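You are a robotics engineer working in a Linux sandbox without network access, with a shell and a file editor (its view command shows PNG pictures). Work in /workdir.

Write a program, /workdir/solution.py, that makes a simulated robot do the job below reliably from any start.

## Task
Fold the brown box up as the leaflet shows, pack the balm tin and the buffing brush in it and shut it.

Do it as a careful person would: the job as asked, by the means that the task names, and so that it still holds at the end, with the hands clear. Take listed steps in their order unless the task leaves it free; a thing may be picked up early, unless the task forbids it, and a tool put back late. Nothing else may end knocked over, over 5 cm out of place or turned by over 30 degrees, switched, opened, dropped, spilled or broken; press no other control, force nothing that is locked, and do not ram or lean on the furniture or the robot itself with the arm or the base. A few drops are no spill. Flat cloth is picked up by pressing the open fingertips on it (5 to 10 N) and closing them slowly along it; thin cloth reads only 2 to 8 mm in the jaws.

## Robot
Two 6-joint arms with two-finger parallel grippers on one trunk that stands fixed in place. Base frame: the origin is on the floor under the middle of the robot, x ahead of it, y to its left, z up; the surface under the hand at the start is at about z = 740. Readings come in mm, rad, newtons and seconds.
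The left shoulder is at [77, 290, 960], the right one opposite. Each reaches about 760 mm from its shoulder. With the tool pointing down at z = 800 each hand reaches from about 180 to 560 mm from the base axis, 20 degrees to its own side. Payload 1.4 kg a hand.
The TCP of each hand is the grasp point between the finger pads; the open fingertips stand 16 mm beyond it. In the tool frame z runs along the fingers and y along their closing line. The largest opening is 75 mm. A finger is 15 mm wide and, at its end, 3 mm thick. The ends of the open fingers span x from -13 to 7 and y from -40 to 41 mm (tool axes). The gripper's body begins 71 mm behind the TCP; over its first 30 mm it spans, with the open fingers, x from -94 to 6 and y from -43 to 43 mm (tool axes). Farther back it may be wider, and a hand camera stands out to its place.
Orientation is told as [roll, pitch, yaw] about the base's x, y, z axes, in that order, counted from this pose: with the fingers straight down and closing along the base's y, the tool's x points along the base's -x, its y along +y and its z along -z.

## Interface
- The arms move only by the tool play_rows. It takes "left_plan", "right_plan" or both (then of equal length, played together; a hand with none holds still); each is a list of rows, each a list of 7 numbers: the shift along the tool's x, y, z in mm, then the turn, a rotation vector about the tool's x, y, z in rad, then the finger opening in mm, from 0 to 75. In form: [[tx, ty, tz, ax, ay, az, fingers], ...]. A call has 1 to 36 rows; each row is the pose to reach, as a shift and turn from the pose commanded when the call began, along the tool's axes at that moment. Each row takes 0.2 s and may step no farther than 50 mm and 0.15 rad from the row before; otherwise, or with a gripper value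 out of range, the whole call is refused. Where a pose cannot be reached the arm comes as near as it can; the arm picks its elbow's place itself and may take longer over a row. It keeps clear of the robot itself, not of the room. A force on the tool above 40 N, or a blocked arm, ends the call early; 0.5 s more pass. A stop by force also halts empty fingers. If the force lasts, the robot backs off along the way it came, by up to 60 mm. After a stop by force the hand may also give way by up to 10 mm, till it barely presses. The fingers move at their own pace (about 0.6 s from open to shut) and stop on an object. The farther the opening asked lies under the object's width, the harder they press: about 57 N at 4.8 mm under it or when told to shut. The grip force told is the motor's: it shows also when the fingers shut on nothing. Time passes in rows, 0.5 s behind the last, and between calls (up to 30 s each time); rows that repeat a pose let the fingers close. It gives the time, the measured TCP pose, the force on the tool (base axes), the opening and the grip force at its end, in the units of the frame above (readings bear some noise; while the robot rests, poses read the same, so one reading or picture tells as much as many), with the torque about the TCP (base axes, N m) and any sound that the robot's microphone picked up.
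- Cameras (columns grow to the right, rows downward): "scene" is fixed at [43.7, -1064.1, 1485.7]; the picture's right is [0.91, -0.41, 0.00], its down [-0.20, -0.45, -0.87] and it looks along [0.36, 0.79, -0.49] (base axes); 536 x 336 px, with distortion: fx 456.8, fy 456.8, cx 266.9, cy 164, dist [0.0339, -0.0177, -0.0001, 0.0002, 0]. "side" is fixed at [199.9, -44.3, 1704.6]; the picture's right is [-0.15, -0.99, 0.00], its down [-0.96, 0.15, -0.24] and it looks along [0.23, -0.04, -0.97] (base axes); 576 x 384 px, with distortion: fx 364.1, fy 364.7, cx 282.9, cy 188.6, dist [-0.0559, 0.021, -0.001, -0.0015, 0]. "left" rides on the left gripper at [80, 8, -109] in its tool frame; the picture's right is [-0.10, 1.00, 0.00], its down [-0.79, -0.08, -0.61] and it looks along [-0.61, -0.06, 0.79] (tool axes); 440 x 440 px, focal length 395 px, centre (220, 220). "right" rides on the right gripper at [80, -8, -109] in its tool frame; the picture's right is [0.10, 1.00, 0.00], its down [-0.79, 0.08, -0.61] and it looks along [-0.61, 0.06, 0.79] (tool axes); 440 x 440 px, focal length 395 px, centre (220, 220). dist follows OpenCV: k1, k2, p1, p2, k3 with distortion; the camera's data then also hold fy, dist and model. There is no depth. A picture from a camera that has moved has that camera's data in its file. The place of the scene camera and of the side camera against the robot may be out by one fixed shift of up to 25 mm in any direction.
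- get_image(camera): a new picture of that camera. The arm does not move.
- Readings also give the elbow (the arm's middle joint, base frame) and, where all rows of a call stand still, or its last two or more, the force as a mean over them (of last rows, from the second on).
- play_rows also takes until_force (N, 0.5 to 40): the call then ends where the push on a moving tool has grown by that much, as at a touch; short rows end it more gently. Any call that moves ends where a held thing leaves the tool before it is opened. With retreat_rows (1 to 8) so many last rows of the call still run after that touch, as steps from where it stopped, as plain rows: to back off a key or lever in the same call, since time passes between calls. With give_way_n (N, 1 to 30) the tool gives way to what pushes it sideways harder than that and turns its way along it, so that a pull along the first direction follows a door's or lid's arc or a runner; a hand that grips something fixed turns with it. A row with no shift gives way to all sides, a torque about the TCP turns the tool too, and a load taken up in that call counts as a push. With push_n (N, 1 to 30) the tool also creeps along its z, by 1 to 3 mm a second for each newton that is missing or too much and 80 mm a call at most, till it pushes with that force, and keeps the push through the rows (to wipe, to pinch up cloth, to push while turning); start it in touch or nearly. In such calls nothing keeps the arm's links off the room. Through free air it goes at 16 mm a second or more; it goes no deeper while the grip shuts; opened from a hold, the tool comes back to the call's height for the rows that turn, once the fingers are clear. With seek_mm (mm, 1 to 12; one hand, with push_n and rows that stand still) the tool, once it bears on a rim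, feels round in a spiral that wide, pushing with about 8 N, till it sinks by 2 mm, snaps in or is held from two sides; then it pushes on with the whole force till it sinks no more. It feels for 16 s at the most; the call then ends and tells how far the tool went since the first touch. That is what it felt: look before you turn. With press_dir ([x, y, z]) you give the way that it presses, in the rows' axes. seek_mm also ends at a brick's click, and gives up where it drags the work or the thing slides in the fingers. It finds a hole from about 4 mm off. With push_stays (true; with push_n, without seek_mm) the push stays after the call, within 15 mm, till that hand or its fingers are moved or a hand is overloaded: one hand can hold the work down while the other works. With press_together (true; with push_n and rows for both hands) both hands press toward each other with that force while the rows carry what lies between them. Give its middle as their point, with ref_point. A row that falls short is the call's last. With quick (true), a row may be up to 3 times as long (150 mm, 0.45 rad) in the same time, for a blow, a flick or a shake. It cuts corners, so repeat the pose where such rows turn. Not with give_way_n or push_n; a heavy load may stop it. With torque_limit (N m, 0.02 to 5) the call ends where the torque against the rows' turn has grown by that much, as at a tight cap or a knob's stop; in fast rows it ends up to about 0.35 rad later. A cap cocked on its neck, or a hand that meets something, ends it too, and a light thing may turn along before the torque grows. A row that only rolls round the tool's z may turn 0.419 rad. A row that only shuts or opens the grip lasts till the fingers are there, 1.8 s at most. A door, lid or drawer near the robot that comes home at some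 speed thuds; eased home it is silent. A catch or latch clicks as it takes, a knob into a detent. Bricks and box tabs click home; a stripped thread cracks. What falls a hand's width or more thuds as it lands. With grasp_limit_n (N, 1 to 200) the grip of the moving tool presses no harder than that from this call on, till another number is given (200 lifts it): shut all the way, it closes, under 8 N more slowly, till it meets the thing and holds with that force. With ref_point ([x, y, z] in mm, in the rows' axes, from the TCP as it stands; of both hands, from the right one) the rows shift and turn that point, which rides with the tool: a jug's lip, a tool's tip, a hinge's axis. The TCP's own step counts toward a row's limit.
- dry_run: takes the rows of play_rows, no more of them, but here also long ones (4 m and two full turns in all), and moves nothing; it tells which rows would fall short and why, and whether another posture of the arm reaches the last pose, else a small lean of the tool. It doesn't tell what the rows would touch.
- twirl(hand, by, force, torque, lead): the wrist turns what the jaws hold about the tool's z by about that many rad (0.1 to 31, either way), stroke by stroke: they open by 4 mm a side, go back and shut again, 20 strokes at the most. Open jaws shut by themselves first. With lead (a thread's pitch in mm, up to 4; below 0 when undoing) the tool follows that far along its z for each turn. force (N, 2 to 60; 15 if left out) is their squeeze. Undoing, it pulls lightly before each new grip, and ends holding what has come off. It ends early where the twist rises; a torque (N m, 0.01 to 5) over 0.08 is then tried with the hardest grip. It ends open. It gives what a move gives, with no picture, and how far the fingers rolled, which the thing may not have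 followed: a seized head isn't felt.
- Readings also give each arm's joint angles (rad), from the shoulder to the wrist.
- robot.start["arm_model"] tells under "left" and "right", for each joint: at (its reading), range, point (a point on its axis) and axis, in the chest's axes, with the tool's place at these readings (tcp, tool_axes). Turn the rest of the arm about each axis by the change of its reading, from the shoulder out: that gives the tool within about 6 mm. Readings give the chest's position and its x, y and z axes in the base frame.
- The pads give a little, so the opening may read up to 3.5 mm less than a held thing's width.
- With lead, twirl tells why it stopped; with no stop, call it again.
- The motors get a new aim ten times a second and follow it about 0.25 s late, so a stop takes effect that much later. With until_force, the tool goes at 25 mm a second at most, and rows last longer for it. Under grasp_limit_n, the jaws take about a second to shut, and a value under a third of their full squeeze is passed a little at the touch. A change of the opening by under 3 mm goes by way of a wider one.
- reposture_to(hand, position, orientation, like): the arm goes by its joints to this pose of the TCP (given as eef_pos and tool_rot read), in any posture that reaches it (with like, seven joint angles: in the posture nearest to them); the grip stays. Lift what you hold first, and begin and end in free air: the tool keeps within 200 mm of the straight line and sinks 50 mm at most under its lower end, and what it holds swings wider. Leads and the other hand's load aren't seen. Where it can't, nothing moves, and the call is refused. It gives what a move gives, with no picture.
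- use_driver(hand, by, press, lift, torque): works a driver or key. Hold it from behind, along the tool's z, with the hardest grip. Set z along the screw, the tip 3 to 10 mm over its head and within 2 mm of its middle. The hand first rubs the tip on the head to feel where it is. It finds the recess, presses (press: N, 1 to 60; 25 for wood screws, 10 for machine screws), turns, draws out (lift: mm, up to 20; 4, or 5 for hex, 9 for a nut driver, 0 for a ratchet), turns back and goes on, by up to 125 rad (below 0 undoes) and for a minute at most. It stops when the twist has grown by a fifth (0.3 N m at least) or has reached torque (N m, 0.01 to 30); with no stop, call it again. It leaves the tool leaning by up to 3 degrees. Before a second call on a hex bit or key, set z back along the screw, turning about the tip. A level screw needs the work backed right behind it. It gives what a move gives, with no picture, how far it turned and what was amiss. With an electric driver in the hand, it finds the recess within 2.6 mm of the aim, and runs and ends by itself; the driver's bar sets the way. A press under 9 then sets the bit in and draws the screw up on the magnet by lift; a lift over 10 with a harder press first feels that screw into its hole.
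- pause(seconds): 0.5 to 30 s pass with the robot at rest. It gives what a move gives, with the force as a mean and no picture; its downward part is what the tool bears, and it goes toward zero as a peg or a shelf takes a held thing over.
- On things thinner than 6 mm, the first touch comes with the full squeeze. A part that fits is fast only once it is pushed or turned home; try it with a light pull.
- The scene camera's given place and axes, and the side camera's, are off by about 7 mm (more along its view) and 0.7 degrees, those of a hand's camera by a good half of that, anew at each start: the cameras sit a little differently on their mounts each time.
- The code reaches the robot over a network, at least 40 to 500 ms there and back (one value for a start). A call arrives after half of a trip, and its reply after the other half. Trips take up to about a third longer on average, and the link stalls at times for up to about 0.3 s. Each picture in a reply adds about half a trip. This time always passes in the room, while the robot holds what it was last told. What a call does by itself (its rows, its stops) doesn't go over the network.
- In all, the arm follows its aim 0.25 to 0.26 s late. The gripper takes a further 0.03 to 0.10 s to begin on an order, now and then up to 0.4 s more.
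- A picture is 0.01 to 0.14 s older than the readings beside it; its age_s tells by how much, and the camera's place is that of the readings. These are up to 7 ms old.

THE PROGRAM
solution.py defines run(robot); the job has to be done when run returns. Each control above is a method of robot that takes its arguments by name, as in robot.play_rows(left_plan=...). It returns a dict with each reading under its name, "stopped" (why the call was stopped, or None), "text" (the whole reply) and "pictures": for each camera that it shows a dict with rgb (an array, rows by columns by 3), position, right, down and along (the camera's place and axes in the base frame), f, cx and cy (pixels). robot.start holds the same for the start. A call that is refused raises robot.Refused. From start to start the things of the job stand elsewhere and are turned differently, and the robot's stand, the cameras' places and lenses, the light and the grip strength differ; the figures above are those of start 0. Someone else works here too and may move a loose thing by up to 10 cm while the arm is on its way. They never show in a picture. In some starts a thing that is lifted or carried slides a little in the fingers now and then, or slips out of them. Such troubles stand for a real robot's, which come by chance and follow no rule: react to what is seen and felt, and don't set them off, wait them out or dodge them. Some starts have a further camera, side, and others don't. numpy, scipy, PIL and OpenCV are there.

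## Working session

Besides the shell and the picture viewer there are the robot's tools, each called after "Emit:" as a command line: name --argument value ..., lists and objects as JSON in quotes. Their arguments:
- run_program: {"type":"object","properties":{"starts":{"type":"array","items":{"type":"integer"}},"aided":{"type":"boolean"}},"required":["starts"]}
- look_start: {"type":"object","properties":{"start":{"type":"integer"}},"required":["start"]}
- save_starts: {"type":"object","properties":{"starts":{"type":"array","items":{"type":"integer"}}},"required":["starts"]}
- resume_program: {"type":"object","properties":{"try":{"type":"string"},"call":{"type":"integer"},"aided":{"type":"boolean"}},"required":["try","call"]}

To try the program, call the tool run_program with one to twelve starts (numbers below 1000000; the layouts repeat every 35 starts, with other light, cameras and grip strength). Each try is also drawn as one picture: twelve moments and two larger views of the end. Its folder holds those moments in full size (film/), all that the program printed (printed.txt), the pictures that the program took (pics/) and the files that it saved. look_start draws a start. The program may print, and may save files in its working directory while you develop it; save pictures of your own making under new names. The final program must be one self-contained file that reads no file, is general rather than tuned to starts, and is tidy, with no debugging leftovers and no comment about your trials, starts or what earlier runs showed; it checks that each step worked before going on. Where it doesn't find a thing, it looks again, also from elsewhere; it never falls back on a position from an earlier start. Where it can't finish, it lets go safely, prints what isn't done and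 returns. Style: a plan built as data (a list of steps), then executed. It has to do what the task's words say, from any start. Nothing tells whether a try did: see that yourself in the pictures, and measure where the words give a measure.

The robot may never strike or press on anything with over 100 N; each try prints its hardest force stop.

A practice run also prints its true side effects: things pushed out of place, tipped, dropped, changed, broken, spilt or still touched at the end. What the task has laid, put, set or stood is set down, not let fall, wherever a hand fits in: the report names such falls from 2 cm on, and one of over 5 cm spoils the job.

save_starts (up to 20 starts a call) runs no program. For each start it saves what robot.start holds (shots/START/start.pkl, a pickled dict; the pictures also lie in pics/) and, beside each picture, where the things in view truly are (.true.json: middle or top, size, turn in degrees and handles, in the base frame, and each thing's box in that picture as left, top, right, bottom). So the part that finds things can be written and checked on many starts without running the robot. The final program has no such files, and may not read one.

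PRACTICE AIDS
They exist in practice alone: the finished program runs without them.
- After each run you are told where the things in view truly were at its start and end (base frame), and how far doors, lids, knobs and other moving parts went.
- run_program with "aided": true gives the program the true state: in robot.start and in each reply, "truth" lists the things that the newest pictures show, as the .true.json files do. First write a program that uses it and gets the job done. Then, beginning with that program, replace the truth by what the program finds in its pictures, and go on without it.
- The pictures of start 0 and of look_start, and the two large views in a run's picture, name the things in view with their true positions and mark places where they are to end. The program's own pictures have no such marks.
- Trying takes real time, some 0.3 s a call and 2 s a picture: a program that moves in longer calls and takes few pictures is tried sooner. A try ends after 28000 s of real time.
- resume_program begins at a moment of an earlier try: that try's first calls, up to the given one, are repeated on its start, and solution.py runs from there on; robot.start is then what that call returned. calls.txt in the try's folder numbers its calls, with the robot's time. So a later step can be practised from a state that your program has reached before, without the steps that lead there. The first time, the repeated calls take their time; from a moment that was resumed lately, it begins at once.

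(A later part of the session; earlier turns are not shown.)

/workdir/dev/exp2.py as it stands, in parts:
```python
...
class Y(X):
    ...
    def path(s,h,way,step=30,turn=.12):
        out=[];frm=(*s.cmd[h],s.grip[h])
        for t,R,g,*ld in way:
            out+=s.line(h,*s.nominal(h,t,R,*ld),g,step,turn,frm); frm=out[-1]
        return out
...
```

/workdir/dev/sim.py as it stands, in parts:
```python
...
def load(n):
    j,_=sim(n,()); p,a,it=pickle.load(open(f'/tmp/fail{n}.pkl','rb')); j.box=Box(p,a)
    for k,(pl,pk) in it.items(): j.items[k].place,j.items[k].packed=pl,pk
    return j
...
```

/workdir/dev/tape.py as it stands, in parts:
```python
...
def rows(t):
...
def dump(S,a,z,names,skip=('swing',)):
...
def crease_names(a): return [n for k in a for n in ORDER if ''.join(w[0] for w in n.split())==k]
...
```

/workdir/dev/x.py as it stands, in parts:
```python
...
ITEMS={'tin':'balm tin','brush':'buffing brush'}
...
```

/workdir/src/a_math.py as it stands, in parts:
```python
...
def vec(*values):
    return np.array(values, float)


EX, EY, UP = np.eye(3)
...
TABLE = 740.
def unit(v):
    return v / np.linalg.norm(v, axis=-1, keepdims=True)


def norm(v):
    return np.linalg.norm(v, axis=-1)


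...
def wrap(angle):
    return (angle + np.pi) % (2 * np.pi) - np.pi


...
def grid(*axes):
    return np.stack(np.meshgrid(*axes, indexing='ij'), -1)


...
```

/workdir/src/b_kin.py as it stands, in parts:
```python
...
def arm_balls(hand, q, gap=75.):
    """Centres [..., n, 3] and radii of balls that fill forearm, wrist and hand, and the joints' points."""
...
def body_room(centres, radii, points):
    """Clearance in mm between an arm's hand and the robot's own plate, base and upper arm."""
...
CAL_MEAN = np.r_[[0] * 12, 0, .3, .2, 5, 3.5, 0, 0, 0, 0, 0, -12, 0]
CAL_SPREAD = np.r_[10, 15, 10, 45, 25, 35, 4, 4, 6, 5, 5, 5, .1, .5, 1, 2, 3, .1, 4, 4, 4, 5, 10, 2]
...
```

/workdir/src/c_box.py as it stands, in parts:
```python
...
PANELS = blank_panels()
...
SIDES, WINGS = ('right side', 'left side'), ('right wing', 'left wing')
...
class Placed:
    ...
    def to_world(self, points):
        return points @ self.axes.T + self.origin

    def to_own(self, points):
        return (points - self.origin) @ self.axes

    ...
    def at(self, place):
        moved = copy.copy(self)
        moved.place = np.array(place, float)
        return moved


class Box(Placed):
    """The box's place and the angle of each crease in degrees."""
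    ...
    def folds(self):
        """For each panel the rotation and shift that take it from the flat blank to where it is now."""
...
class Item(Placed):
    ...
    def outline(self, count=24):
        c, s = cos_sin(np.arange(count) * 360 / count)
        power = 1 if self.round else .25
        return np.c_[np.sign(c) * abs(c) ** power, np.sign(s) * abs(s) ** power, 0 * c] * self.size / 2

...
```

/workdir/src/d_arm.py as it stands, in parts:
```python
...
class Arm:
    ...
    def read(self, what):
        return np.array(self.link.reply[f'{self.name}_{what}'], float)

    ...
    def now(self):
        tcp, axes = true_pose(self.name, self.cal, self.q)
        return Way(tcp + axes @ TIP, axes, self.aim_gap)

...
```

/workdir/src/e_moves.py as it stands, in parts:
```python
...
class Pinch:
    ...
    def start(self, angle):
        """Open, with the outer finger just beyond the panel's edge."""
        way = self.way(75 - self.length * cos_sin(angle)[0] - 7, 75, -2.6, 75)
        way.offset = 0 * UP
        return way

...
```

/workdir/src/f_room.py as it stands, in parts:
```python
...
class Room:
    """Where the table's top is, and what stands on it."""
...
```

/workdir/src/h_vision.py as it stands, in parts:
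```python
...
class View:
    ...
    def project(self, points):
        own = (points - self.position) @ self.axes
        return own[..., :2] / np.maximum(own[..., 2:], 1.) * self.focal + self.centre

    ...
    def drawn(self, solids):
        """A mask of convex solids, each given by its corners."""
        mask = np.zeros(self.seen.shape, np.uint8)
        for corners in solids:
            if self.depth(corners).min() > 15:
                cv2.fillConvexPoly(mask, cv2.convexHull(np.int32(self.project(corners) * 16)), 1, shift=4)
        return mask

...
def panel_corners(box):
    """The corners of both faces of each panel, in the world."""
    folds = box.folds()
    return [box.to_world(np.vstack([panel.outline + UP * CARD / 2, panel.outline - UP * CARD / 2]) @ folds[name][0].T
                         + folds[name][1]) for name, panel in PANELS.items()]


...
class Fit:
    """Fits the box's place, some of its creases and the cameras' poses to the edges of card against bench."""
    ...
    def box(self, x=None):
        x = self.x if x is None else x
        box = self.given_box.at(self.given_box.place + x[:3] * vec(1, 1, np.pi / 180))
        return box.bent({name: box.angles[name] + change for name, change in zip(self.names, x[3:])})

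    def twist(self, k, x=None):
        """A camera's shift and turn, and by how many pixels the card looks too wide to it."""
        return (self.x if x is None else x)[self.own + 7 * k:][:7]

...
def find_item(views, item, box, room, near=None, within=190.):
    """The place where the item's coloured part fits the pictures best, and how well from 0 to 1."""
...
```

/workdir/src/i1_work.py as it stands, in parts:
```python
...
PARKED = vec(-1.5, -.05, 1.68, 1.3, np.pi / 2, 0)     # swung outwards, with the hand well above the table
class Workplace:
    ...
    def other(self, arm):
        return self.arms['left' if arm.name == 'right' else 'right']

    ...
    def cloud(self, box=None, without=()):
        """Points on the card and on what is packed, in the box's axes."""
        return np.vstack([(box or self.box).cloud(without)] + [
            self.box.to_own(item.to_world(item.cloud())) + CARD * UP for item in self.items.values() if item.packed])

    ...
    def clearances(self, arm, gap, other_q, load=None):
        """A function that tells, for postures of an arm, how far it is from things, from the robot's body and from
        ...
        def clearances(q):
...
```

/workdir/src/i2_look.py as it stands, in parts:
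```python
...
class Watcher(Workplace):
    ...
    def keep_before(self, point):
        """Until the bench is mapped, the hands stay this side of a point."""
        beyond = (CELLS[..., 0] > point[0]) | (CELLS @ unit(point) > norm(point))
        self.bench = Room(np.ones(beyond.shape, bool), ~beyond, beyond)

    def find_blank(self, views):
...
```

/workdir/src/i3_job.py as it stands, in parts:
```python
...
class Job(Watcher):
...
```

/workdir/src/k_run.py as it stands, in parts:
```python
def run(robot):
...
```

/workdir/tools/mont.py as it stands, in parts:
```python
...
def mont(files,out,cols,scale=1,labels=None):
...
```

```bash
cd /workdir && export OMP_NUM_THREADS=1 OPENBLAS_NUM_THREADS=1; cat > dev/rp.py <<'E'
import sys,glob,json,os
exec(''.join(open(f).read() for f in sorted(glob.glob('/workdir/src/*.py'))+['/workdir/dev/x.py']))
print=builtins.print
from PIL import Image
sys.path.insert(0,'/workdir/tools'); from mont import mont
def pic(path):
    d=json.load(open(path[:-4]+'.json')); d['rgb']=np.array(Image.open(path).convert('RGB')); return d
class Run:
    class Refused(Exception): pass
    def __init__(s,run):
        s.dir=glob.glob(f'/workdir/runs/{run}')[0]; S=s.S=pickle.load(open(s.dir+'/store.pkl','rb'))
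        s.files=[f for f in sorted(glob.glob(s.dir+'/pics/*.png'),key=lambda f:int(os.path.basename(f).split('_')[0])) if '/000_' not in f]
        s.shots=S['shots']; s.start=dict(S['start']); s.start['pictures']={c:pic(f'{s.dir}/pics/000_{c}.png') for c in('left','right','scene')}
        j=s.j=Job(s); s.records=S['records']; s.off=S['off']
        if S['room']:
            for h,a in j.arms.items(): a.cal=S['cal'][h]
            j.scene_twist=S['twist']; j.bench=Room(*S['room']); j.mapped=True
    def view(s,k):
        cam,_,reply,truth=s.shots[k]; s.j.link.reply=reply; return s.j.view(cam,pic(s.files[k]))
    def rgb(s,k): return cv2.imread(s.files[k])
    def state(s,r,key='box'):
        s.j.box=Box(*r[key][1:])
        for n,(_,p,k) in r['items'].items(): s.j.items[n].place,s.j.items[n].packed=p,k
    def truth(s,k):
        """box and items, from the newest reply that tells them"""
        n=s.shots[k][1]; e=[e for e in s.S['tape'] if e['n']<=n and e['box']]; c,yaw,tilt,ang=e[-1]['box'] if e else ((0,0,0),0,0,{}); it={}
        for T in [s.start.get('truth')]+[x[3] for x in s.shots[:k+1]]:
            for t in T or ():
                for nm,key in ITEMS.items():
                    if t['name']==key: it[nm]=vec(*t['centre'][:2],np.radians(t['yaw']))+s.off
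        return Box(vec(*c[:2],np.radians(yaw))+s.off,ang),it
    def solo(s):
        """numbers of the shots that belong to no record"""
        used={k for r in s.records for k in range(r['first'],r['last'])}
        return [k for k in range(s.records[0]['first'],len(s.shots)) if k not in used]
def draw(im,v,pts,c=(0,255,255),closed=True): cv2.polylines(im,[np.int32(v.project(pts)*16)],closed,c,1,cv2.LINE_AA,4); return im
def wire(im,v,box,c=(0,255,255)):
    f=box.folds()
    for n,p in PANELS.items(): draw(im,v,box.to_world(p.outline@f[n][0].T+f[n][1]),c)
    return im
E
cat > /tmp/a.py <<'E'
exec(open('/workdir/dev/rp.py').read())
ims=[];L=[]
for t in (37,35,41,46):
    R=Run(f'086_start{t}'); ks=[k for k in R.solo() if R.shots[k][0]!='scene']
    print(t,[(k,R.shots[k][1]) for k in ks])
    for k in ks:
        b,it=R.truth(k); v=R.view(k); j=R.j; br=j.items['brush'].at(it['brush'])
        tip=j.arms[v.camera].now().tip
        if norm(tip[:2]-it['brush'][:2])>40: continue
        pl,m=find_item([v],br,b,j.bench,br.place,40); print(k,m.round(2),br.to_own(vec(*pl[:2],TABLE))[:2].round(),round(np.degrees(wrap(2*(pl[2]-br.place[2])))/2))
        im=R.rgb(k); im[v.seen==0]//=2; draw(im,v,br.to_world(br.outline()+29*UP)); ims.append(im);L.append(f'{t} {k} {m:.2f}')
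mont(ims[:12],'/tmp/m.png',4,.7,L)
E
python3 /tmp/a.py
```

```text
37 [(138, 540), (139, 549), (143, 561), (146, 569), (149, 577), (152, 584), (155, 591), (158, 599), (161, 606)]
143 0.51 [-5. -2.] 1
146 0.6 [-16.  -3.] -5
149 0.43 [-7. -1.] 1
152 0.74 [-7. -1.] 1
155 0.73 [-2. -2.] 1
158 0.52 [-9.  1.] 1
161 0.6 [-21.  -2.] -2
35 [(355, 1079), (356, 1089), (360, 1100), (363, 1107), (364, 1116)]
360 0.49 [17. -3.] 2
363 0.68 [10. -1.] 2
364 0.1 [ 4. 39.] 22
41 [(29, 77), (56, 181), (187, 729), (188, 737), (192, 747), (193, 756)]
56 0.72 [27. -0.] -3
192 0.78 [25. -3.] 1
193 0.1 [31. 23.] 24
46 [(50, 150), (53, 165), (56, 183), (59, 194), (170, 674), (171, 681), (175, 692), (176, 700)]
50 0.66 [-18.  -2.] 0
175 0.87 [0. 0.] 0
176 0.18 [-19.  34.] -3
```

View /tmp/m.png

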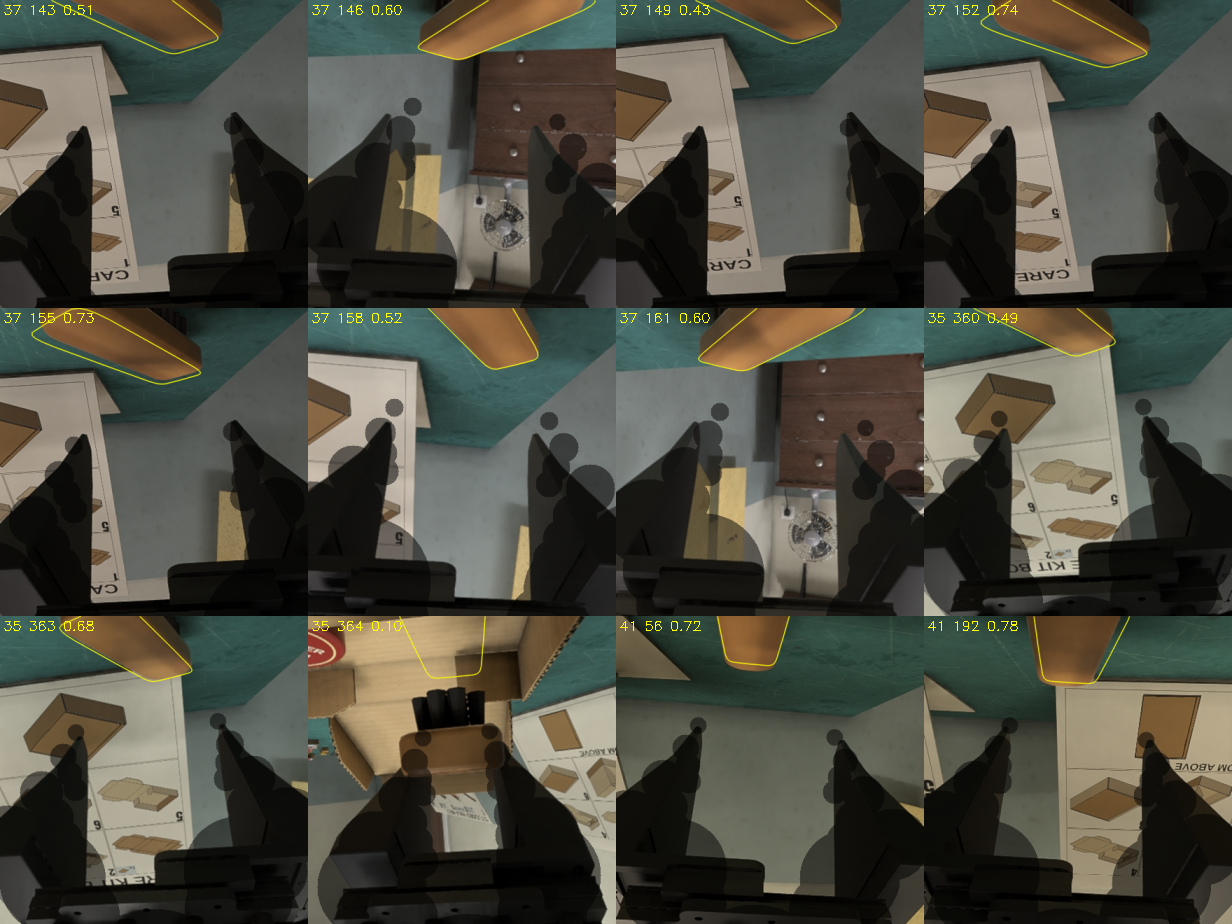

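```bash
cd /workdir && export OMP_NUM_THREADS=1 OPENBLAS_NUM_THREADS=1; cat > /tmp/a.py <<'E'
exec(open('/workdir/dev/rp.py').read())
ims=[];L=[]
for t in (35,36,39,41,44,46,55,61):
    R=Run(f'086_start{t}'); rs=[r for r in R.records if r['kind']=='look' and r['items']['brush'][2]]
    r=rs[0]; k=r['first']; b,it=R.truth(k); v=R.view(k); j=R.j; br=j.items['brush'].at(it['brush'])
    print(t,b.to_own(br.origin).round(),np.degrees(wrap(br.place[2]-b.place[2])).round(),b.to_own(vec(*it['tin'][:2],TABLE)).round(), 'meant',b.to_own(vec(*r['items']['brush'][1][:2],TABLE)).round())
    im=R.rgb(k); ims.append(im);L.append(f'{t} {k}')
mont(ims[:12],'/tmp/m.png',4,.75,L)
E
python3 /tmp/a.py
```

```text
35 [-44.  -3.   0.] 89.0 [ 36. -19.   0.] meant [-45.   3.   0.]
36 [-39.   3.   0.] -106.0 [ 35. -20.   0.] meant [-42.   4.   0.]
39 [44. -3.  0.] -88.0 [-33. -22.   0.] meant [44.  4.  0.]
41 [ 45. -13.   0.] 106.0 [-35. -18.   0.] meant [37.  7.  0.]
44 [-45.   7.   0.] 91.0 [ 35. -18.   0.] meant [-43.   3.   0.]
46 [-44.  11.   0.] 91.0 [39. -2.  0.] meant [-45.   5.   0.]
55 [44. -4.  0.] 89.0 [-35. -18.   0.] meant [46.  5.  0.]
61 [-6. 37.  0.] 179.0 [-41. -20.   0.] meant [ 1. 36.  0.]
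```

View /tmp/m.png

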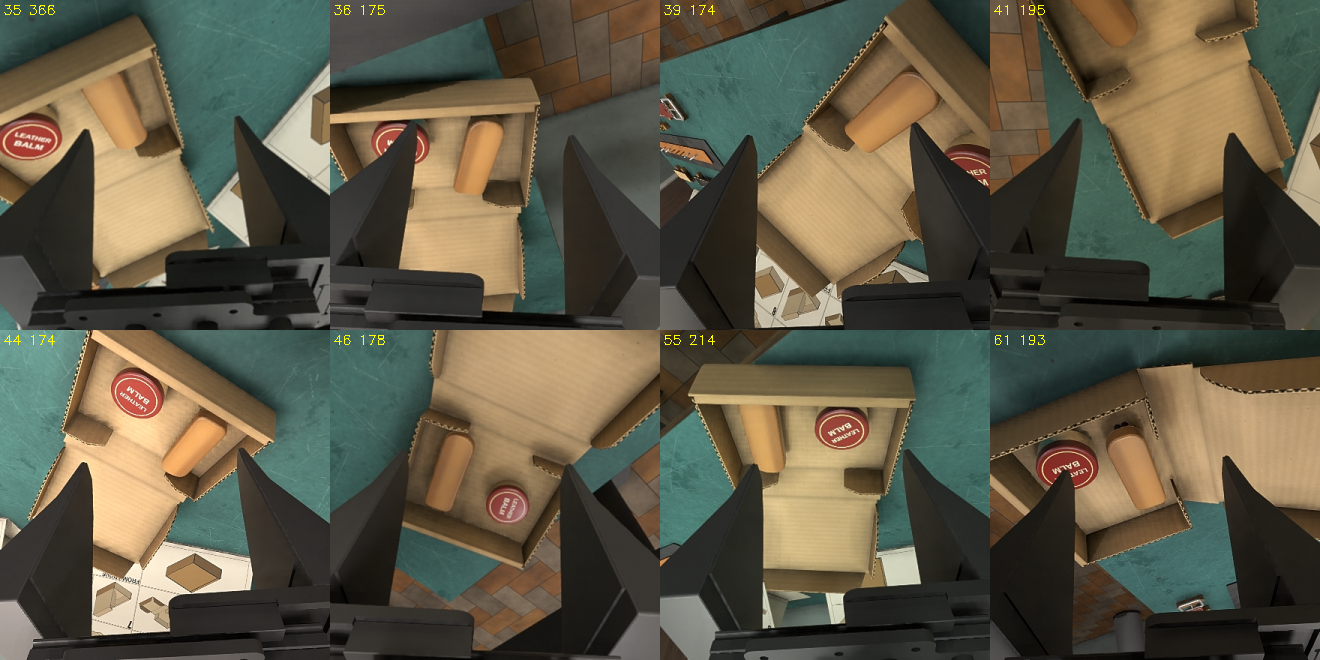

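```bash
cd /workdir && export OMP_NUM_THREADS=1 OPENBLAS_NUM_THREADS=1; cat > /tmp/a.py <<'E'
exec(open('/workdir/dev/rp.py').read())
ims=[];L=[]
for t in (35,36,39,41,44,46,55,61):
    R=Run(f'086_start{t}'); rs=[r for r in R.records if r['kind']=='look' and r['items']['brush'][2]]
    r=rs[0]
    for k in (r['first'],r['first']+1):
        b,it=R.truth(k); v=R.view(k); j=R.j; br=j.items['brush'].at(it['brush'])
        p=pic(R.files[k]); lens = np.c_[np.diag([*v.focal, 0])[:, :2], [*v.centre, 1]]
        rgb=cv2.undistort(np.float32(p['rgb']), lens, vec(*p.get('dist', [0] * 5))); rgb=cv2.GaussianBlur(rgb,(0,0),1.2)+1
        A=np.log(rgb[...,0]/rgb[...,1]); B=np.log(rgb[...,1]/rgb[...,2])
        card=(cv2.erode(v.drawn(panel_corners(b)),np.ones((5,5)))>0)&v.tan&(v.seen>0)
        m=(v.drawn([br.to_world(br.outline()*.6+30*UP)])>0)&v.tan&(v.seen>0); card&=~(v.drawn([br.to_world(br.cloud()*1.3)])>0)
        a0,b0=np.median(A[card]),np.median(B[card])
        P=lambda x:np.percentile(x,[5,50,95]).round(2) if len(x) else None
        print(t,v.camera,round(a0,2),round(b0,2),'card',P(A[card]-a0),P(B[card]-b0),'brush',P(A[m]-a0),P(B[m]-b0))
        if v.camera!='scene':
            D=(A-a0)-.25*(B-b0); ims.append(cv2.cvtColor(np.uint8(np.clip(100+D*1000,0,255)*v.tan),cv2.COLOR_GRAY2BGR)); L.append(t)
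mont(ims[:12],'/tmp/m.png',4,.6,L)
E
python3 /tmp/a.py
```

```text
35 left 0.16 0.32 card [-0.02 -0.    0.13] [-0.03  0.    0.11] brush [0.11 0.12 0.15] [0.13 0.15 0.18]
35 scene 0.24 0.4 card [-0.06  0.    0.05] [-0.12  0.    0.08] brush None None
36 right 0.19 0.34 card [-0.01  0.    0.09] [-0.03  0.    0.1 ] brush [0.13 0.14 0.18] [0.15 0.19 0.21]
36 scene 0.18 0.33 card [-0.07  0.    0.03] [-0.06 -0.    0.07] brush [0.01 0.11 0.13] [-0.09  0.09  0.13]
39 left 0.19 0.35 card [-0.01  0.    0.07] [-0.02  0.    0.1 ] brush [0.12 0.13 0.16] [0.1  0.16 0.19]
39 scene 0.25 0.44 card [-0.02  0.    0.13] [-0.07  0.    0.14] brush [0.13 0.14 0.18] [0.14 0.17 0.18]
41 right 0.22 0.43 card [-0.01  0.    0.05] [-0.02  0.    0.07] brush [0.17 0.18 0.2 ] [0.19 0.21 0.24]
41 scene 0.24 0.4 card [-0.01  0.    0.05] [-0.02  0.    0.05] brush [0.17 0.18 0.2 ] [0.19 0.22 0.27]
44 left 0.21 0.33 card [-0.05  0.    0.11] [-0.03  0.    0.13] brush [0.11 0.12 0.16] [0.17 0.19 0.21]
44 scene 0.23 0.3 card [-0.04  0.    0.17] [-0.02  0.    0.26] brush [0.09 0.12 0.15] [0.13 0.14 0.15]
46 right 0.19 0.32 card [-0.01  0.    0.12] [-0.02  0.    0.2 ] brush [0.13 0.14 0.18] [0.13 0.16 0.18]
46 scene 0.18 0.32 card [-0.02  0.    0.07] [-0.02  0.    0.06] brush [0.13 0.15 0.17] [0.12 0.15 0.2 ]
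55 left 0.13 0.35 card [-0.01  0.    0.11] [-0.03  0.    0.2 ] brush [0.12 0.13 0.17] [0.14 0.16 0.19]
55 scene 0.18 0.35 card [-0.01  0.    0.09] [-0.01  0.    0.13] brush None None
61 left 0.19 0.31 card [-0.01  0.    0.12] [-0.03  0.    0.21] brush [0.1  0.12 0.13] [0.08 0.12 0.16]
61 scene 0.19 0.33 card [-0.01 -0.    0.07] [-0.02  0.    0.11] brush [0.13 0.13 0.16] [0.15 0.16 0.18]
```

View /tmp/m.png

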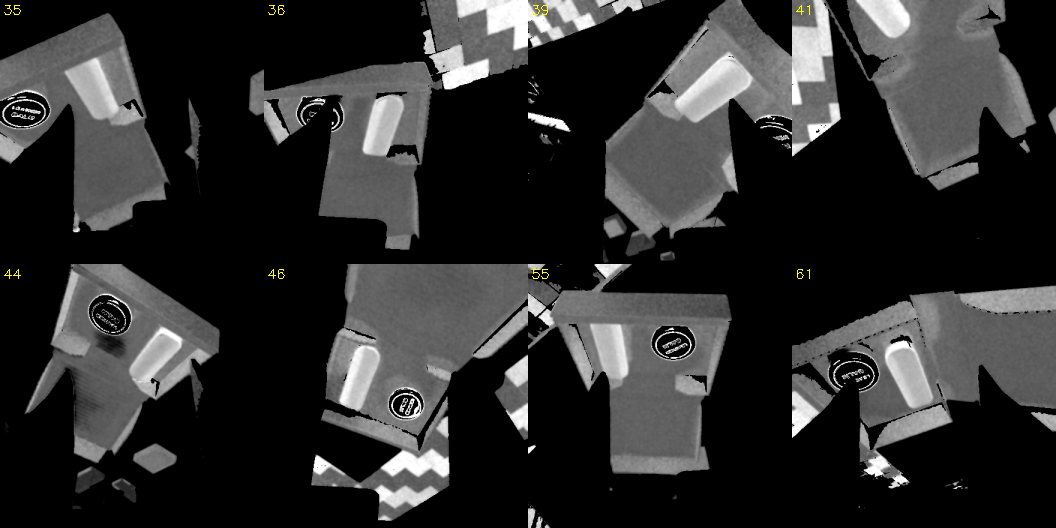

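```bash
cd /workdir && export OMP_NUM_THREADS=1 OPENBLAS_NUM_THREADS=1; cat > /tmp/a.py <<'E'
exec(open('/workdir/dev/rp.py').read())
R=Run('086_start35'); j=R.j; print(j.scene_twist,[(a.cal-CAL_MEAN)/CAL_SPREAD for a in j.arms.values()])
ims=[];L=[]
for i in (16,17,39,47):
    r=R.records[i]; R.state(r)
    for k in (r['first'],r['last']-1):
        b,it=R.truth(k); v=R.view(k); im=R.rgb(k)
        if v.camera=='scene': p=pic(R.files[k]); im=cv2.undistort(im,np.c_[np.diag([*v.focal, 0])[:, :2], [*v.centre, 1]],vec(*p['dist']))
        f=Fit([v],b,(1e-3,)*3,{},[(1.5,1.5) if v.camera=='scene' else (1,3)]).run((8,5,2.5)); print(i,v.camera,f.agreement,f.twist(0))
        for n in it: draw(im,v,j.items[n].at(it[n]).to_world(j.items[n].outline()+27*UP))
        ims.append(wire(im,v,b)); L.append(i)
mont(ims[:4],'/tmp/m.png',2,1.2,L)
E
python3 /tmp/a.py
```

```text
[-0.38  0.6   0.46  0.58 -0.1   0.6 ] [array([-0.11,  0.36,  0.49, -0.06,  0.51, -0.46,  0.12,  0.45, -1.51, -0.06,  0.21,  0.16, -0.  , -0.09,  0.05,  0.63,  0.39,  0.  , -0.05,  0.32, -0.09,  0.43, -0.4 ,  0.02]), array([-0.19,  0.44,  0.11, -0.16, -0.94,  0.59,  0.74, -0.25,  0.28, -0.54,  1.39, -0.27, -0.  ,  0.1 , -0.03,  0.9 ,  0.21,  0.  ,  0.05, -0.32,  0.33, -0.54,  0.44, -0.04])]
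16 right (np.int64(37), np.int64(0)) [ 0.44  0.18  1.13  1.52 -2.74 -0.56 -0.16]
16 scene (np.int64(23), np.int64(21)) [-0.17  0.72  0.35  0.55 -0.05  0.37  0.09]
17 right (np.int64(131), np.int64(1)) [ 0.76 -0.27  1.11  1.03 -0.06  0.59 -0.09]
17 scene (np.int64(36), np.int64(32)) [-0.21  0.89  1.1   1.27 -0.46  0.65 -0.42]
39 right (np.int64(110), np.int64(0)) [ 0.03  0.89 -0.04  4.37 -0.38 -0.13  0.08]
39 scene (np.int64(3), np.int64(69)) [ 0.06 -0.76 -0.26 -0.51  0.09 -0.4  -0.08]
47 right (np.int64(131), np.int64(0)) [-1.31  0.63  1.13  0.27  3.72  0.79 -0.02]
47 scene (np.int64(0), np.int64(0)) [0. 0. 0. 0. 0. 0. 0.]
```

View /tmp/m.png

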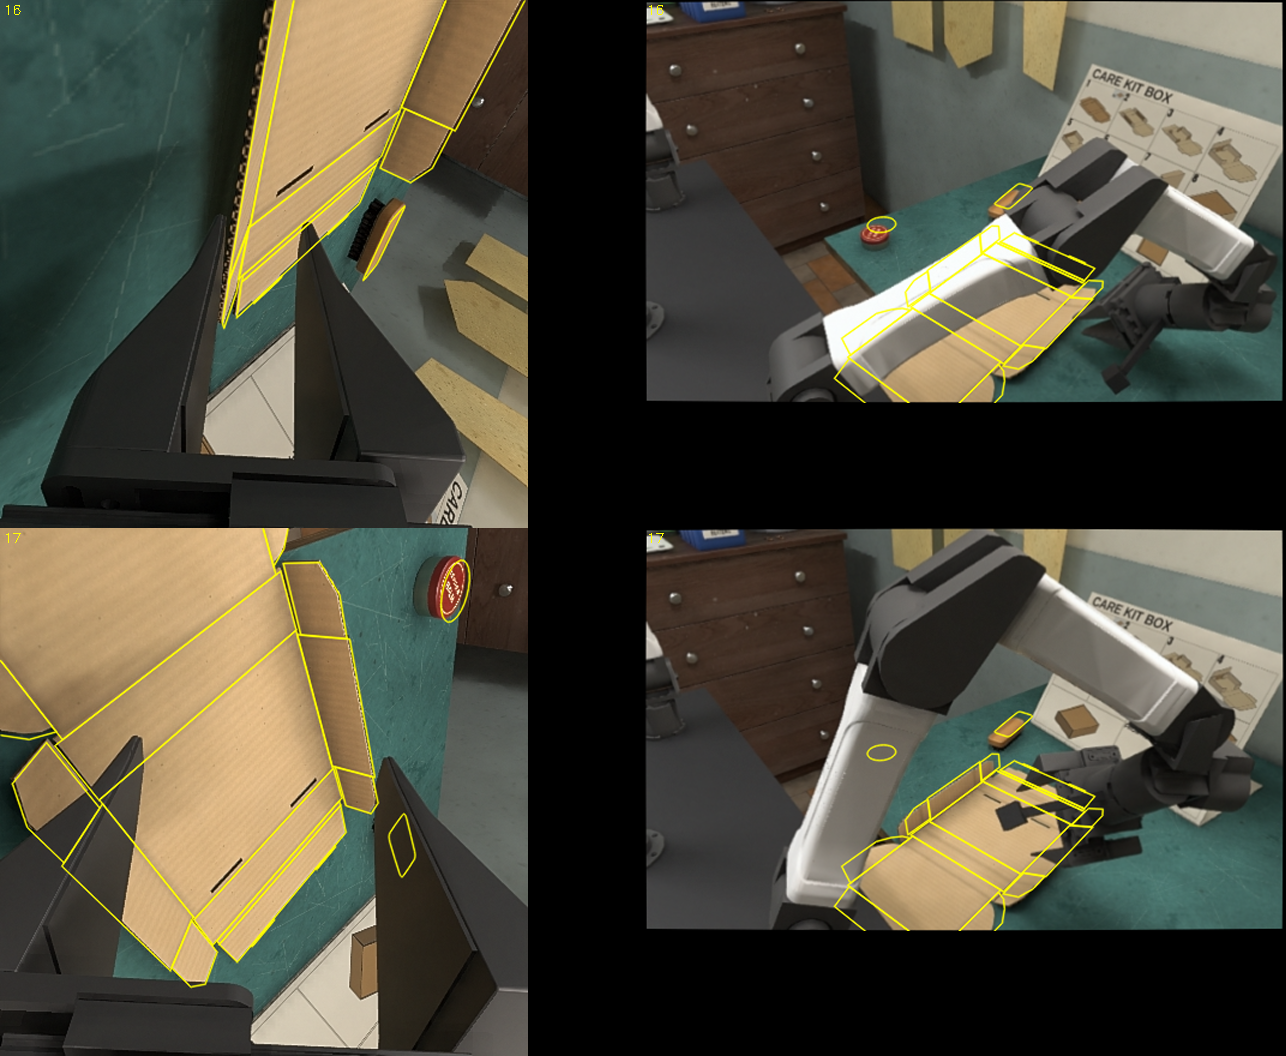

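```bash
cd /workdir && export OMP_NUM_THREADS=1 OPENBLAS_NUM_THREADS=1; cat > /tmp/a.py <<'E'
exec(open('/workdir/dev/rp.py').read())
R=Run('086_start35'); j=R.j; ks=[k for k in range(R.records[0]['first']) if R.shots[k][0]=='scene']; print([(k,R.shots[k][1]) for k in ks],''.join(s[0][0] for s in R.shots[:70]))
j.scene_twist*=0; j.mapped=False; ims=[]
for k in ks:
    b,it=R.truth(k); v=R.view(k); p=pic(R.files[k]); im=cv2.undistort(R.rgb(k),np.c_[np.diag([*v.focal, 0])[:, :2], [*v.centre, 1]],vec(*p['dist'])); im[v.seen==0]//=2
    f=Fit([v],b,[1e-3]*3,{},[(14,12)]).run((35,25,14,8,4,3)); print(k,f.twist(0),f.agreement); ims.append(wire(im,v,b))
mont(ims[:2]+[R.dir+'/pics/000_scene.png'],'/tmp/m.png',3,.8)
for t in (65,67):
    R=Run(f'086_start{t}'); j=R.j; j.link.reply=R.S['tape'][-1]['r'] if R.S['tape'] else R.start; j.keep_before(vec(520,1)); j.box=j.find_blank([j.view('scene',R.start['pictures']['scene'])]); j.keep_before(j.box.place[:2]+80*unit(j.box.place[:2])); print(j.box.place)
    for a in j.arms.values(): print(a.name,a.q,j.clearances(a,75,j.other(a).q)(np.array([a.q,PARKED])))
E
python3 /tmp/a.py
```

```text
[(20, 45), (25, 56), (46, 100), (51, 111), (56, 122)] llllllllllrrrrrrrrrrsllrrsllllllllllrrrrrrrrrrsllrrsllrrslslslslslslsl
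20 [0. 0. 0. 0. 0. 0. 0.] (np.int64(0), np.int64(0))
25 [0. 0. 0. 0. 0. 0. 0.] (np.int64(0), np.int64(0))
46 [-0.38  0.6   0.46  0.58 -0.1   0.6  -0.  ] (np.int64(5), np.int64(0))
51 [0. 0. 0. 0. 0. 0. 0.] (np.int64(0), np.int64(0))
56 [0. 0. 0. 0. 0. 0. 0.] (np.int64(0), np.int64(0))
[ 374.73 -264.85    0.18]
left [-1.5  -0.04  1.68  1.29  1.58 -0.01] (array([[233.51,  66.98, 574.54],
       [234.92,  64.98, 573.01]]), array([[  39.16,  569.83, 1013.18],
       [  40.25,  565.77, 1013.92]]))
right [0.03 0.36 1.5  1.27 1.56 0.02] (array([[-17.  ,  86.48, 574.54],
       [ 50.61,  64.98, 594.68]]), array([[ 381.21, -251.23,  942.36],
       [ 117.06, -560.32, 1013.92]]))
[ 324.97 -191.03    3.47]
left [0.62 0.42 1.42 1.29 1.58 0.61] (array([[-17.  , 119.55, 200.04],
       [234.92,  64.98, 553.83]]), array([[ 327.02,  116.01,  940.79],
       [  40.25,  565.77, 1013.92]]))
right [0.15 0.07 1.87 1.2  1.56 0.15] (array([[-17.  ,  55.26, 200.04],
       [ 18.7 ,  64.98, 425.42]]), array([[ 301.13, -215.92,  940.9 ],
       [ 117.06, -560.32, 1013.92]]))
```

View /tmp/m.png

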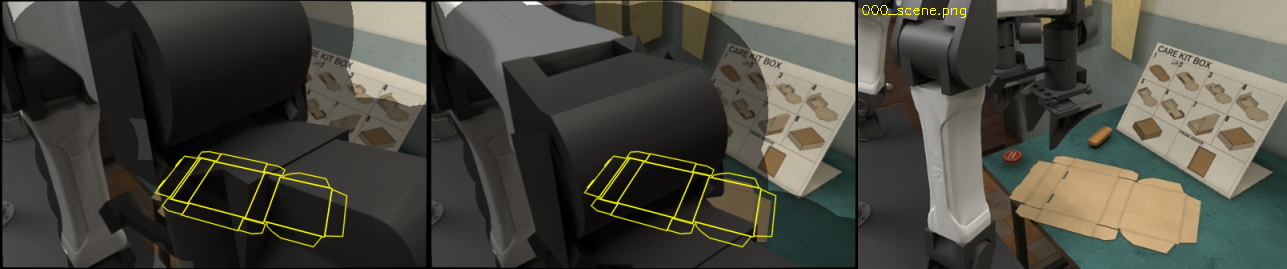

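```bash
cd /workdir && export OMP_NUM_THREADS=1 OPENBLAS_NUM_THREADS=1; cat > /tmp/a.py <<'E'
exec(open('/workdir/dev/rp.py').read())
LAY=pickle.load(open('/workdir/dev/layouts.pkl','rb'))
C=[(n,json.load(open(f'/workdir/shots/{n}/pics/000_scene.json'))['position']) for n in range(35)]+[(int(d.split('start')[1]),json.load(open(d+'/pics/000_scene.json'))['position']) for d in sorted(glob.glob('/workdir/runs/086*'))]
cells=grid(np.arange(250,650,40.),np.arange(-400,300,40.),[TABLE]).reshape(-1,3)
def hidden(h,q,cam):
    c,r,p=arm_balls(h,q); c=np.vstack([c,np.linspace(p[1],p[2],6)]); r=np.r_[r,[45]*6]+10
    d=unit(cells-cam); w=c-cam; t=w@d.T; return ((np.sqrt(np.maximum((w*w).sum(1)[:,None]-t**2,0))<r[:,None])&(t>0)).any(0).mean(), (norm(w)-r).min()
Q=[PARKED,PARKED+vec(-.5,0,0,0,0,0),vec(-1.5,-.7,2.1,1.3,np.pi/2,0),vec(-2.,-.7,2.1,1.3,np.pi/2,0),vec(-1.5,.5,1.5,1.,np.pi/2,0),vec(-1.,-.7,2.1,1.3,np.pi/2,0)]
for q in Q: c,r,p=arm_balls('right',q); print(q,c[-1].round(),p[2].round(),round(body_room(c,r,p)),c[:,2].min().round())
for n,p in C:
    h='right' if p[1]<0 else 'left'; print(n,np.round(p).astype(int),[round(100*hidden(h,q,np.array(p))[0]) for q in Q],round(hidden(h,PARKED,np.array(p))[1]))
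E
python3 /tmp/a.py
```

```text
[-1.5  -0.05  1.68  1.3   1.57  0.  ] [ 117. -560. 1014.] [  60. -307. 1224.] 65 1014.0
[-2.   -0.05  1.68  1.3   1.57  0.  ] [ -15. -556. 1014.] [  57. -306. 1224.] 65 1014.0
[-1.5  -0.7   2.1   1.3   1.57  0.  ] [ 109. -445. 1016.] [  49. -150. 1162.] 8 1016.0
[-2.   -0.7   2.1   1.3   1.57  0.  ] [  33. -450. 1016.] [ 122. -164. 1162.] 8 1016.0
[-1.5   0.5   1.5   1.    1.57  0.  ] [ 126. -682.  889.] [  70. -446. 1192.] -1 889.0
[-1.   -0.7   2.1   1.3   1.57  0.  ] [ 172. -404. 1016.] [ -21. -174. 1162.] 8 1016.0
0 [   44 -1064  1486] [9, 0, 1, 0, 0, 17] 456
1 [ -271 -1401  1853] [41, 4, 21, 5, 38, 34] 1006
2 [   58 -1058  1665] [0, 0, 0, 0, 0, 17] 567
3 [ 116 -914 1645] [0, 0, 0, 0, 0, 10] 464
4 [ 136 -802 1455] [0, 0, 0, 0, 0, 14] 246
5 [  88  520 1674] [0, 0, 0, 1, 0, 1] 362
6 [-139  306 1597] [8, 8, 22, 32, 0, 12] 368
7 [-287  566 1753] [31, 26, 46, 41, 6, 45] 562
8 [ 156 -766 1365] [0, 0, 0, 0, 0, 10] 161
9 [ 348  612 1356] [0, 0, 0, 0, 0, 0] 244
10 [-247 -858 1692] [78, 28, 57, 26, 32, 68] 569
11 [ 204  485 1646] [0, 0, 0, 0, 0, 0] 358
12 [ 245 -605 1512] [0, 0, 0, 0, 0, 0] 254
13 [ 142 -636 1468] [0, 0, 0, 0, 0, 14] 179
14 [  50 -937 1691] [0, 0, 0, 0, 0, 18] 515
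15 [  11 -980 1520] [18, 0, 4, 0, 10, 26] 414
16 [-110 -672 1406] [87, 41, 78, 31, 86, 67] 216
17 [-116 -837 1772] [28, 7, 21, 9, 11, 43] 563
18 [-110  370 1600] [13, 12, 21, 31, 0, 17] 356
19 [ 133 -658 1885] [0, 0, 0, 0, 0, 2] 582
20 [ 379  588 1575] [0, 0, 0, 0, 0, 0] 386
21 [  298 -1122  1606] [0, 0, 0, 0, 0, 0] 608
22 [   40 -1074  1630] [0, 0, 0, 0, 0, 19] 554
23 [ 755  427 1520] [0, 0, 0, 0, 0, 0] 688
24 [ 264 -580 1588] [0, 0, 0, 0, 0, 0] 325
25 [  -97 -1395  1734] [19, 0, 5, 0, 17, 19] 885
26 [ 653 -346 1550] [0, 0, 0, 0, 0, 0] 619
27 [ 363  532 1342] [0, 0, 0, 0, 0, 0] 250
28 [ -25  679 1839] [0, 0, 0, 6, 0, 12] 548
29 [ -92  462 1899] [2, 1, 2, 7, 0, 5] 613
30 [ -113 -1308  1785] [24, 0, 9, 1, 17, 26] 852
31 [  431 -1234  1499] [0, 0, 0, 0, 0, 0] 694
32 [ -34 -712 1413] [93, 4, 49, 6, 54, 66] 195
33 [ -70  256 1674] [1, 1, 3, 14, 0, 1] 416
34 [ 220  534 1560] [0, 0, 0, 0, 0, 0] 279
35 [ -28 -658 1336] [96, 7, 64, 8, 91, 71] 118
36 [-177  279 1664] [5, 5, 18, 26, 0, 8] 445
37 [  62  377 1618] [0, 0, 0, 3, 0, 1] 331
39 [ 211 -889 1347] [0, 0, 0, 0, 0, 2] 260
41 [-154  426 1495] [49, 45, 77, 76, 2, 59] 289
44 [ 669 1124 1566] [0, 0, 0, 0, 0, 0] 788
46 [ 199  569 1586] [0, 0, 0, 0, 0, 0] 294
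50 [  68 -409 1692] [0, 0, 0, 2, 0, 2] 398
55 [ 211  761 1856] [0, 0, 0, 0, 0, 1] 591
61 [ 797 -241 1581] [0, 0, 0, 0, 0, 0] 766
65 [  55 -973 1623] [0, 0, 0, 0, 0, 21] 479
67 [-198 -884 1642] [81, 17, 48, 14, 39, 60] 520
```

```bash
cd /workdir && export OMP_NUM_THREADS=1 OPENBLAS_NUM_THREADS=1; python3 - <<'E'
import sys; sys.argv=['x']
exec(open('dev/tape.py').read().split("if __name__")[0])
for t in (39,61,46,44,55,36):
    S=rows(f'086_start{t}'); old=None; o=str(t)
    for e in S['tape']:
        a=vec(e['B'].angles['right side'],e['B'].angles['left side'])
        if e['B'].angles['inner wall']>80 and e['who'][0]=='swing':
            if old is None or abs(a-old).max()>.6: o+=f" | {e['n']} {[l for l in S['log'][:e['log']] if not l.startswith(' ')][-1][:22]} {a}"; old=a
    print(o)
    for w in WINGS: print('   ',max(e['B'].angles[w] for e in S['tape']),end='')
    print()
S=rows('086_start61'); dump(S,745,758,crease_names(['rs','ls']))
E
```

```text
39 | 378 roll front wall over R [88.4 88.4] | 395 press tabs home R 1.0/ [89.1 89.1] | 408 slide right left side  [89.1 89.8] | 481 slide right right side [91.8 89.7] | 665 pack brush L 1.0/0.6 [90.6 89.5] | 679 slide right left side  [90.6 91.8] | 718 shut lid L 1.0/0.8 [90.4 89.6]
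    149.5    148.9
61 | 484 roll front wall over L [87.6 87.7] | 493 roll front wall over L [88.9 88.9] | 652 slide left left side t [88.7 90.6] | 756 slide left left side t [88.7 91.8]
    149.5    148.5
46 | 459 roll front wall over L [88.2 88.2] | 559 slide right left side  [88.6 91.8] | 755 shut lid R 1.0/0.9 [89.4 91.4]
    147.8    149.2
44 | 428 roll front wall over R [87.6 87.6] | 477 roll front wall over R [89. 89.] | 639 slide right left side  [88.8 91. ] | 798 slide right left side  [88.8 90.2]
    149.7    148.6
55 | 509 roll front wall over R [87.8 87.8] | 623 roll front wall over R [88.9 88.9] | 769 slide right left side  [88.7 90.2] | 841 slide right right side [90.6 90. ] | 919 slide right left side  [90.6 89.1] | 1010 shut lid L 0.9/0.2 [90.4 89.7]
    148.7    148.4
36 | 429 roll front wall over R [89.3 88.7] | 639 raise lid and back wal [91.8 88.9] | 697 slide right right side [90.8 88.9] | 734 shut lid L 1.0/0.9 [90.6 89.6]
    147.9    148.3
749 L close_ -88,-13,59 F0,0,2 g26 lag-2,0,0 a89,91   
750 L track -87,-11,53 F-4,-1,2 g26 lag0,0,0 a89,91   
751 L track -86,-1,32 F0,-1,3 g26 lag3,2,1 a89,91   
752 L close_ -90,0,32 F0,-2,0 g2 lag3,2,-1 a89,92 box5,1,1   
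753 L slide -88,4,37 F4,-1,1 g2 lag-4,1,4 a89,92 box-75,71,-118 tilt1  
754 L grip -90,1,36 F8,-2,1 g30 lag-5,0,4 a89,92   
755 L let_go -87,2,68 F-1,-1,-2 g30 lag-4,1,-3 a89,92   
```

```bash
cd /workdir && export OMP_NUM_THREADS=1 OPENBLAS_NUM_THREADS=1; python3 - <<'E'
import sys; sys.argv=['x']
exec(open('dev/tape.py').read().split("if __name__")[0])
for t,a,z in (('086_start44',386,394),('086_start44',412,437),('086_start55',428,443),('086_start55',494,518),('086_start55',534,544)):
    print(t); dump(rows(t),a,z,crease_names(['fw','wt','iw','rfe','lfe']))
E
```

```text
086_start44
386 R track 51,-174,2 F-4,1,2 g0 lag2,1,1 a0,2,18,83,88   
387 R run 47,-115,50 F3,-4,2 g55  a58,10,33,84,88 box1,2,1   
388 R run 46,-76,55 F-3,-4,1 g46 lag0,-3,2 a90,8,27,90,90   
389 R track 46,-76,55 F-2,-3,2 g46 lag0,-3,2 a90,8,27,90,90   
390 R track 47,-64,50 F-3,-5,5 g40 lag0,0,7 a93,16,40,119,104   
391 R track 47,-60,42 F-4,-5,6 g37 lag1,5,10 a93,42,42,124,108   
392 R track 46,-59,41 F0,-8,20 g33 lag0,10,18 a93,44,46,122,108   
393 R track 44,-59,39 F0,-7,28 g29 lag-2,15,24 a92,42,53,115,107   
394 R track 46,-57,44 F5,-2,17 g28 lag-1,17,39 a92,42,55,114,106  STOP 
086_start44
412 R track 50,-117,57 F-1,0,2 g29 lag1,2,2 a52,21,28,83,88   
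413 R run 49,-64,42 F0,-1,1 g39 lag0,5,5 a87,39,45,89,90   
414 R track 49,-64,42 F1,0,1 g39 lag0,5,5 a87,39,45,89,90   
415 R track 49,-59,44 F1,0,0 g39 lag1,5,3 a91,38,42,97,96   
416 R track 49,-58,42 F-4,-2,5 g37 lag2,7,6 a91,42,48,99,97   
417 R track 49,-58,37 F-1,-4,10 g33 lag1,9,10 a91,39,68,97,95   
418 R track 48,-59,31 F0,-4,15 g29 lag0,10,13 a91,37,88,93,93   
419 R track 49,-60,24 F5,5,0 g29  a88,38,102,89,89  STOP 
420 R track 48,-61,17 F2,0,13 g27 lag-1,8,12 a89,41,107,89,89   
421 R track 48,-62,15 F3,2,2 g26  a89,44,109,89,89  STOP 
422 R track 49,-61,4 F-6,-3,4 g26 lag-3,3,4 a89,42,113,90,90 box0,-4,-1   
423 R run 49,-68,6 F-4,-2,0 g14  a90,52,120,90,90 box-1,3,2  STOP 
424 R run 50,-68,7 F6,3,-1 g14 lag0,-1,-2 a90,52,120,90,90   
425 R grip 49,-70,7 F0,0,-2 g8 lag1,-1,-2 a91,56,123,90,90 box1,2,0   
426 R run 49,-71,6 F0,0,1 g9 lag1,1,4 a91,58,121,90,90   
427 L rise -40,32,56 F0,1,-3 g0 lag1,-1,-4 a91,59,120,90,90   
429 L hover -77,-63,55 F0,0,2 g0 lag-5,5,-2 a91,59,120,90,90   
430 L hover -72,-67,56 F-6,5,1 g0 lag0,1,-1 a91,59,120,90,90   
431 L land -72,-65,47 F-6,1,15 g0 lag18,1,26 a91,60,120,90,90   
432 L grip -72,-65,46 F-7,0,21 g0 lag18,1,24 a91,61,119,90,90   
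433 L grip -76,-63,38 F-9,1,27 g0 lag14,3,16 a90,61,118,90,90   
434 R grip 49,-70,5 F-2,-2,1 g40 lag2,2,3 a90,87,73,90,90   
435 R rise 48,-70,62 F0,0,-2 g40 lag0,0,-3 a90,88,72,90,90   
436 L unload -70,-63,49 F-3,1,7 g0 lag-13,-6,-45 a90,68,70,90,90 box2,0,0   
437 L rise -75,-60,80 F1,-1,-2 g0 lag-5,3,-19 a53,49,69,85,88   
086_start55
428 R run 49,-173,14 F-1,-1,2 g0 lag1,3,2 a0,3,24,86,85   
429 R track 51,-174,2 F-4,1,3 g0 lag3,1,0 a0,3,24,86,85   
430 R track 49,-175,2 F2,1,0 g0 lag4,1,0 a0,3,24,86,85   
431 R run 43,-120,50 F0,-3,0 g56  a45,15,46,86,85 box4,4,3   
432 R run 43,-79,57 F-4,-3,3 g47 lag3,-1,4 a78,13,40,88,86   
433 R track 43,-79,57 F-3,-3,2 g47 lag3,-1,4 a78,13,39,88,86   
434 R track 43,-64,53 F-3,-3,4 g40 lag7,6,12 a90,13,43,90,91   
435 R track 43,-61,46 F-2,-2,7 g38 lag11,16,17 a89,15,63,90,90   
436 R track 42,-61,40 F-1,-5,18 g34 lag8,19,19 a91,13,81,104,93   
437 R track 43,-62,36 F-1,-3,24 g30 lag6,22,21 a91,12,93,97,92   
438 R track 40,-64,27 F2,-3,31 g29 lag1,19,22 a91,14,101,95,91   
439 R track 40,-65,23 F3,-4,33 g27 lag1,19,23 a91,17,107,92,91   
440 R run 43,-66,26 F4,0,22 g22 lag3,11,17 a90,24,116,90,90   
441 R grip 44,-67,26 F1,0,23 g18 lag4,10,17 a90,31,118,90,90   
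While about to roll the front wall over: the inner wall did not go down.
442 R grip 49,-64,17 F-1,1,4 g48 lag4,9,7 a88,23,110,89,89 box-4,-2,-2   
443 R rise 52,-68,78 F1,0,-2 g48 lag2,-4,-9 a51,13,64,86,87   
086_start55
494 R track 46,-63,44 F0,-2,-2 g39 lag1,-1,0 a79,13,82,88,87   
495 R track 46,-62,44 F-3,-3,3 g36 lag4,3,5 a85,12,82,89,88   
496 R track 45,-60,35 F-1,-3,5 g34 lag6,8,8 a91,15,94,90,92   
497 R track 44,-61,32 F-1,-1,2 g32  a89,18,106,89,89  STOP 
498 R track 43,-61,31 F3,3,0 g31  a89,19,108,89,89  STOP 
499 R track 41,-63,25 F1,1,4 g28 lag3,7,5 a89,22,114,90,89   
500 R track 43,-61,17 F0,0,5 g30 lag0,4,4 a90,23,120,90,90 box-1,-3,0   
501 R track 43,-60,16 F3,3,0 g29  a90,22,124,90,90  STOP 
502 R track 44,-61,8 F-1,0,2 g27 lag-2,-1,1 a90,26,126,90,90 box-1,-3,0   
503 R run 44,-60,8 F1,1,2 g29  a90,23,125,90,90  STOP 
504 R run 44,-61,8 F3,3,1 g30  a90,22,125,90,90  STOP 
505 R run 45,-68,8 F0,1,0 g15 lag-1,0,-2 a91,46,124,90,90 box0,4,0   
506 R grip 44,-71,8 F0,0,0 g8 lag-1,0,-2 a91,56,123,90,90 box0,3,0   
507 R run 44,-72,6 F4,3,5 g9 lag1,1,4 a91,58,121,90,90   
508 L rise -42,33,56 F0,-1,-3 g0 lag0,0,-3 a91,59,120,90,90   
510 L hover -77,-68,55 F1,0,1 g0 lag-3,1,-2 a91,59,120,90,90   
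511 L hover -74,-69,58 F0,0,2 g0 lag0,0,1 a91,59,120,90,90   
512 L land -75,-67,46 F-8,0,13 g0 lag19,2,28 a91,60,120,90,90   
513 L grip -77,-68,44 F-7,-1,20 g0 lag18,2,27 a91,61,119,90,90   
514 L grip -80,-66,36 F-10,0,27 g0 lag14,2,19 a90,62,118,90,90   
515 R grip 45,-72,5 F1,0,1 g40 lag1,1,3 a90,84,77,90,90   
516 R rise 45,-71,60 F0,1,-3 g40 lag0,1,-5 a90,86,76,90,90   
517 L unload -70,-73,48 F-4,2,7 g0 lag-13,-8,-47 a80,57,69,89,89   
518 L rise -77,-70,77 F0,0,-3 g0 lag-6,2,-23 a52,48,68,86,86   
086_start55
534 R track 48,-98,39 F0,0,2 g53 lag2,3,2 a51,43,67,86,86   
535 R track 46,-97,39 F3,0,-2 g53 lag1,3,-1 a51,43,67,86,86   
536 R run 46,-70,38 F-1,-4,0 g39 lag1,3,2 a68,43,64,87,108   
537 R track 46,-70,38 F1,-3,1 g39 lag1,3,2 a68,43,64,87,109   
538 R track 47,-68,42 F1,0,-4 g39 lag4,-1,-3 a70,41,64,87,108 box2,2,1   
539 R track 45,-64,43 F-1,-3,0 g38 lag7,2,2 a78,38,64,88,113   
540 R track 44,-61,40 F-1,-4,10 g34 lag9,9,8 a87,38,64,89,125   
541 R track 43,-59,37 F2,-6,25 g31 lag8,18,17 a92,33,68,121,131 box-1,2,1   
542 R track 40,-61,31 F0,-7,38 g30 lag0,20,26 a92,34,68,121,131   
543 R track 43,-62,39 F2,0,12 g43 lag3,22,38 a92,40,62,122,132  STOP 
While about to roll the front wall over: the right arm stopped (row 2  at 44 N
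544 R grip 42,-67,32 F1,0,0 g72 lag-4,0,-7 a53,47,74,86,86 box-2,6,0   
```

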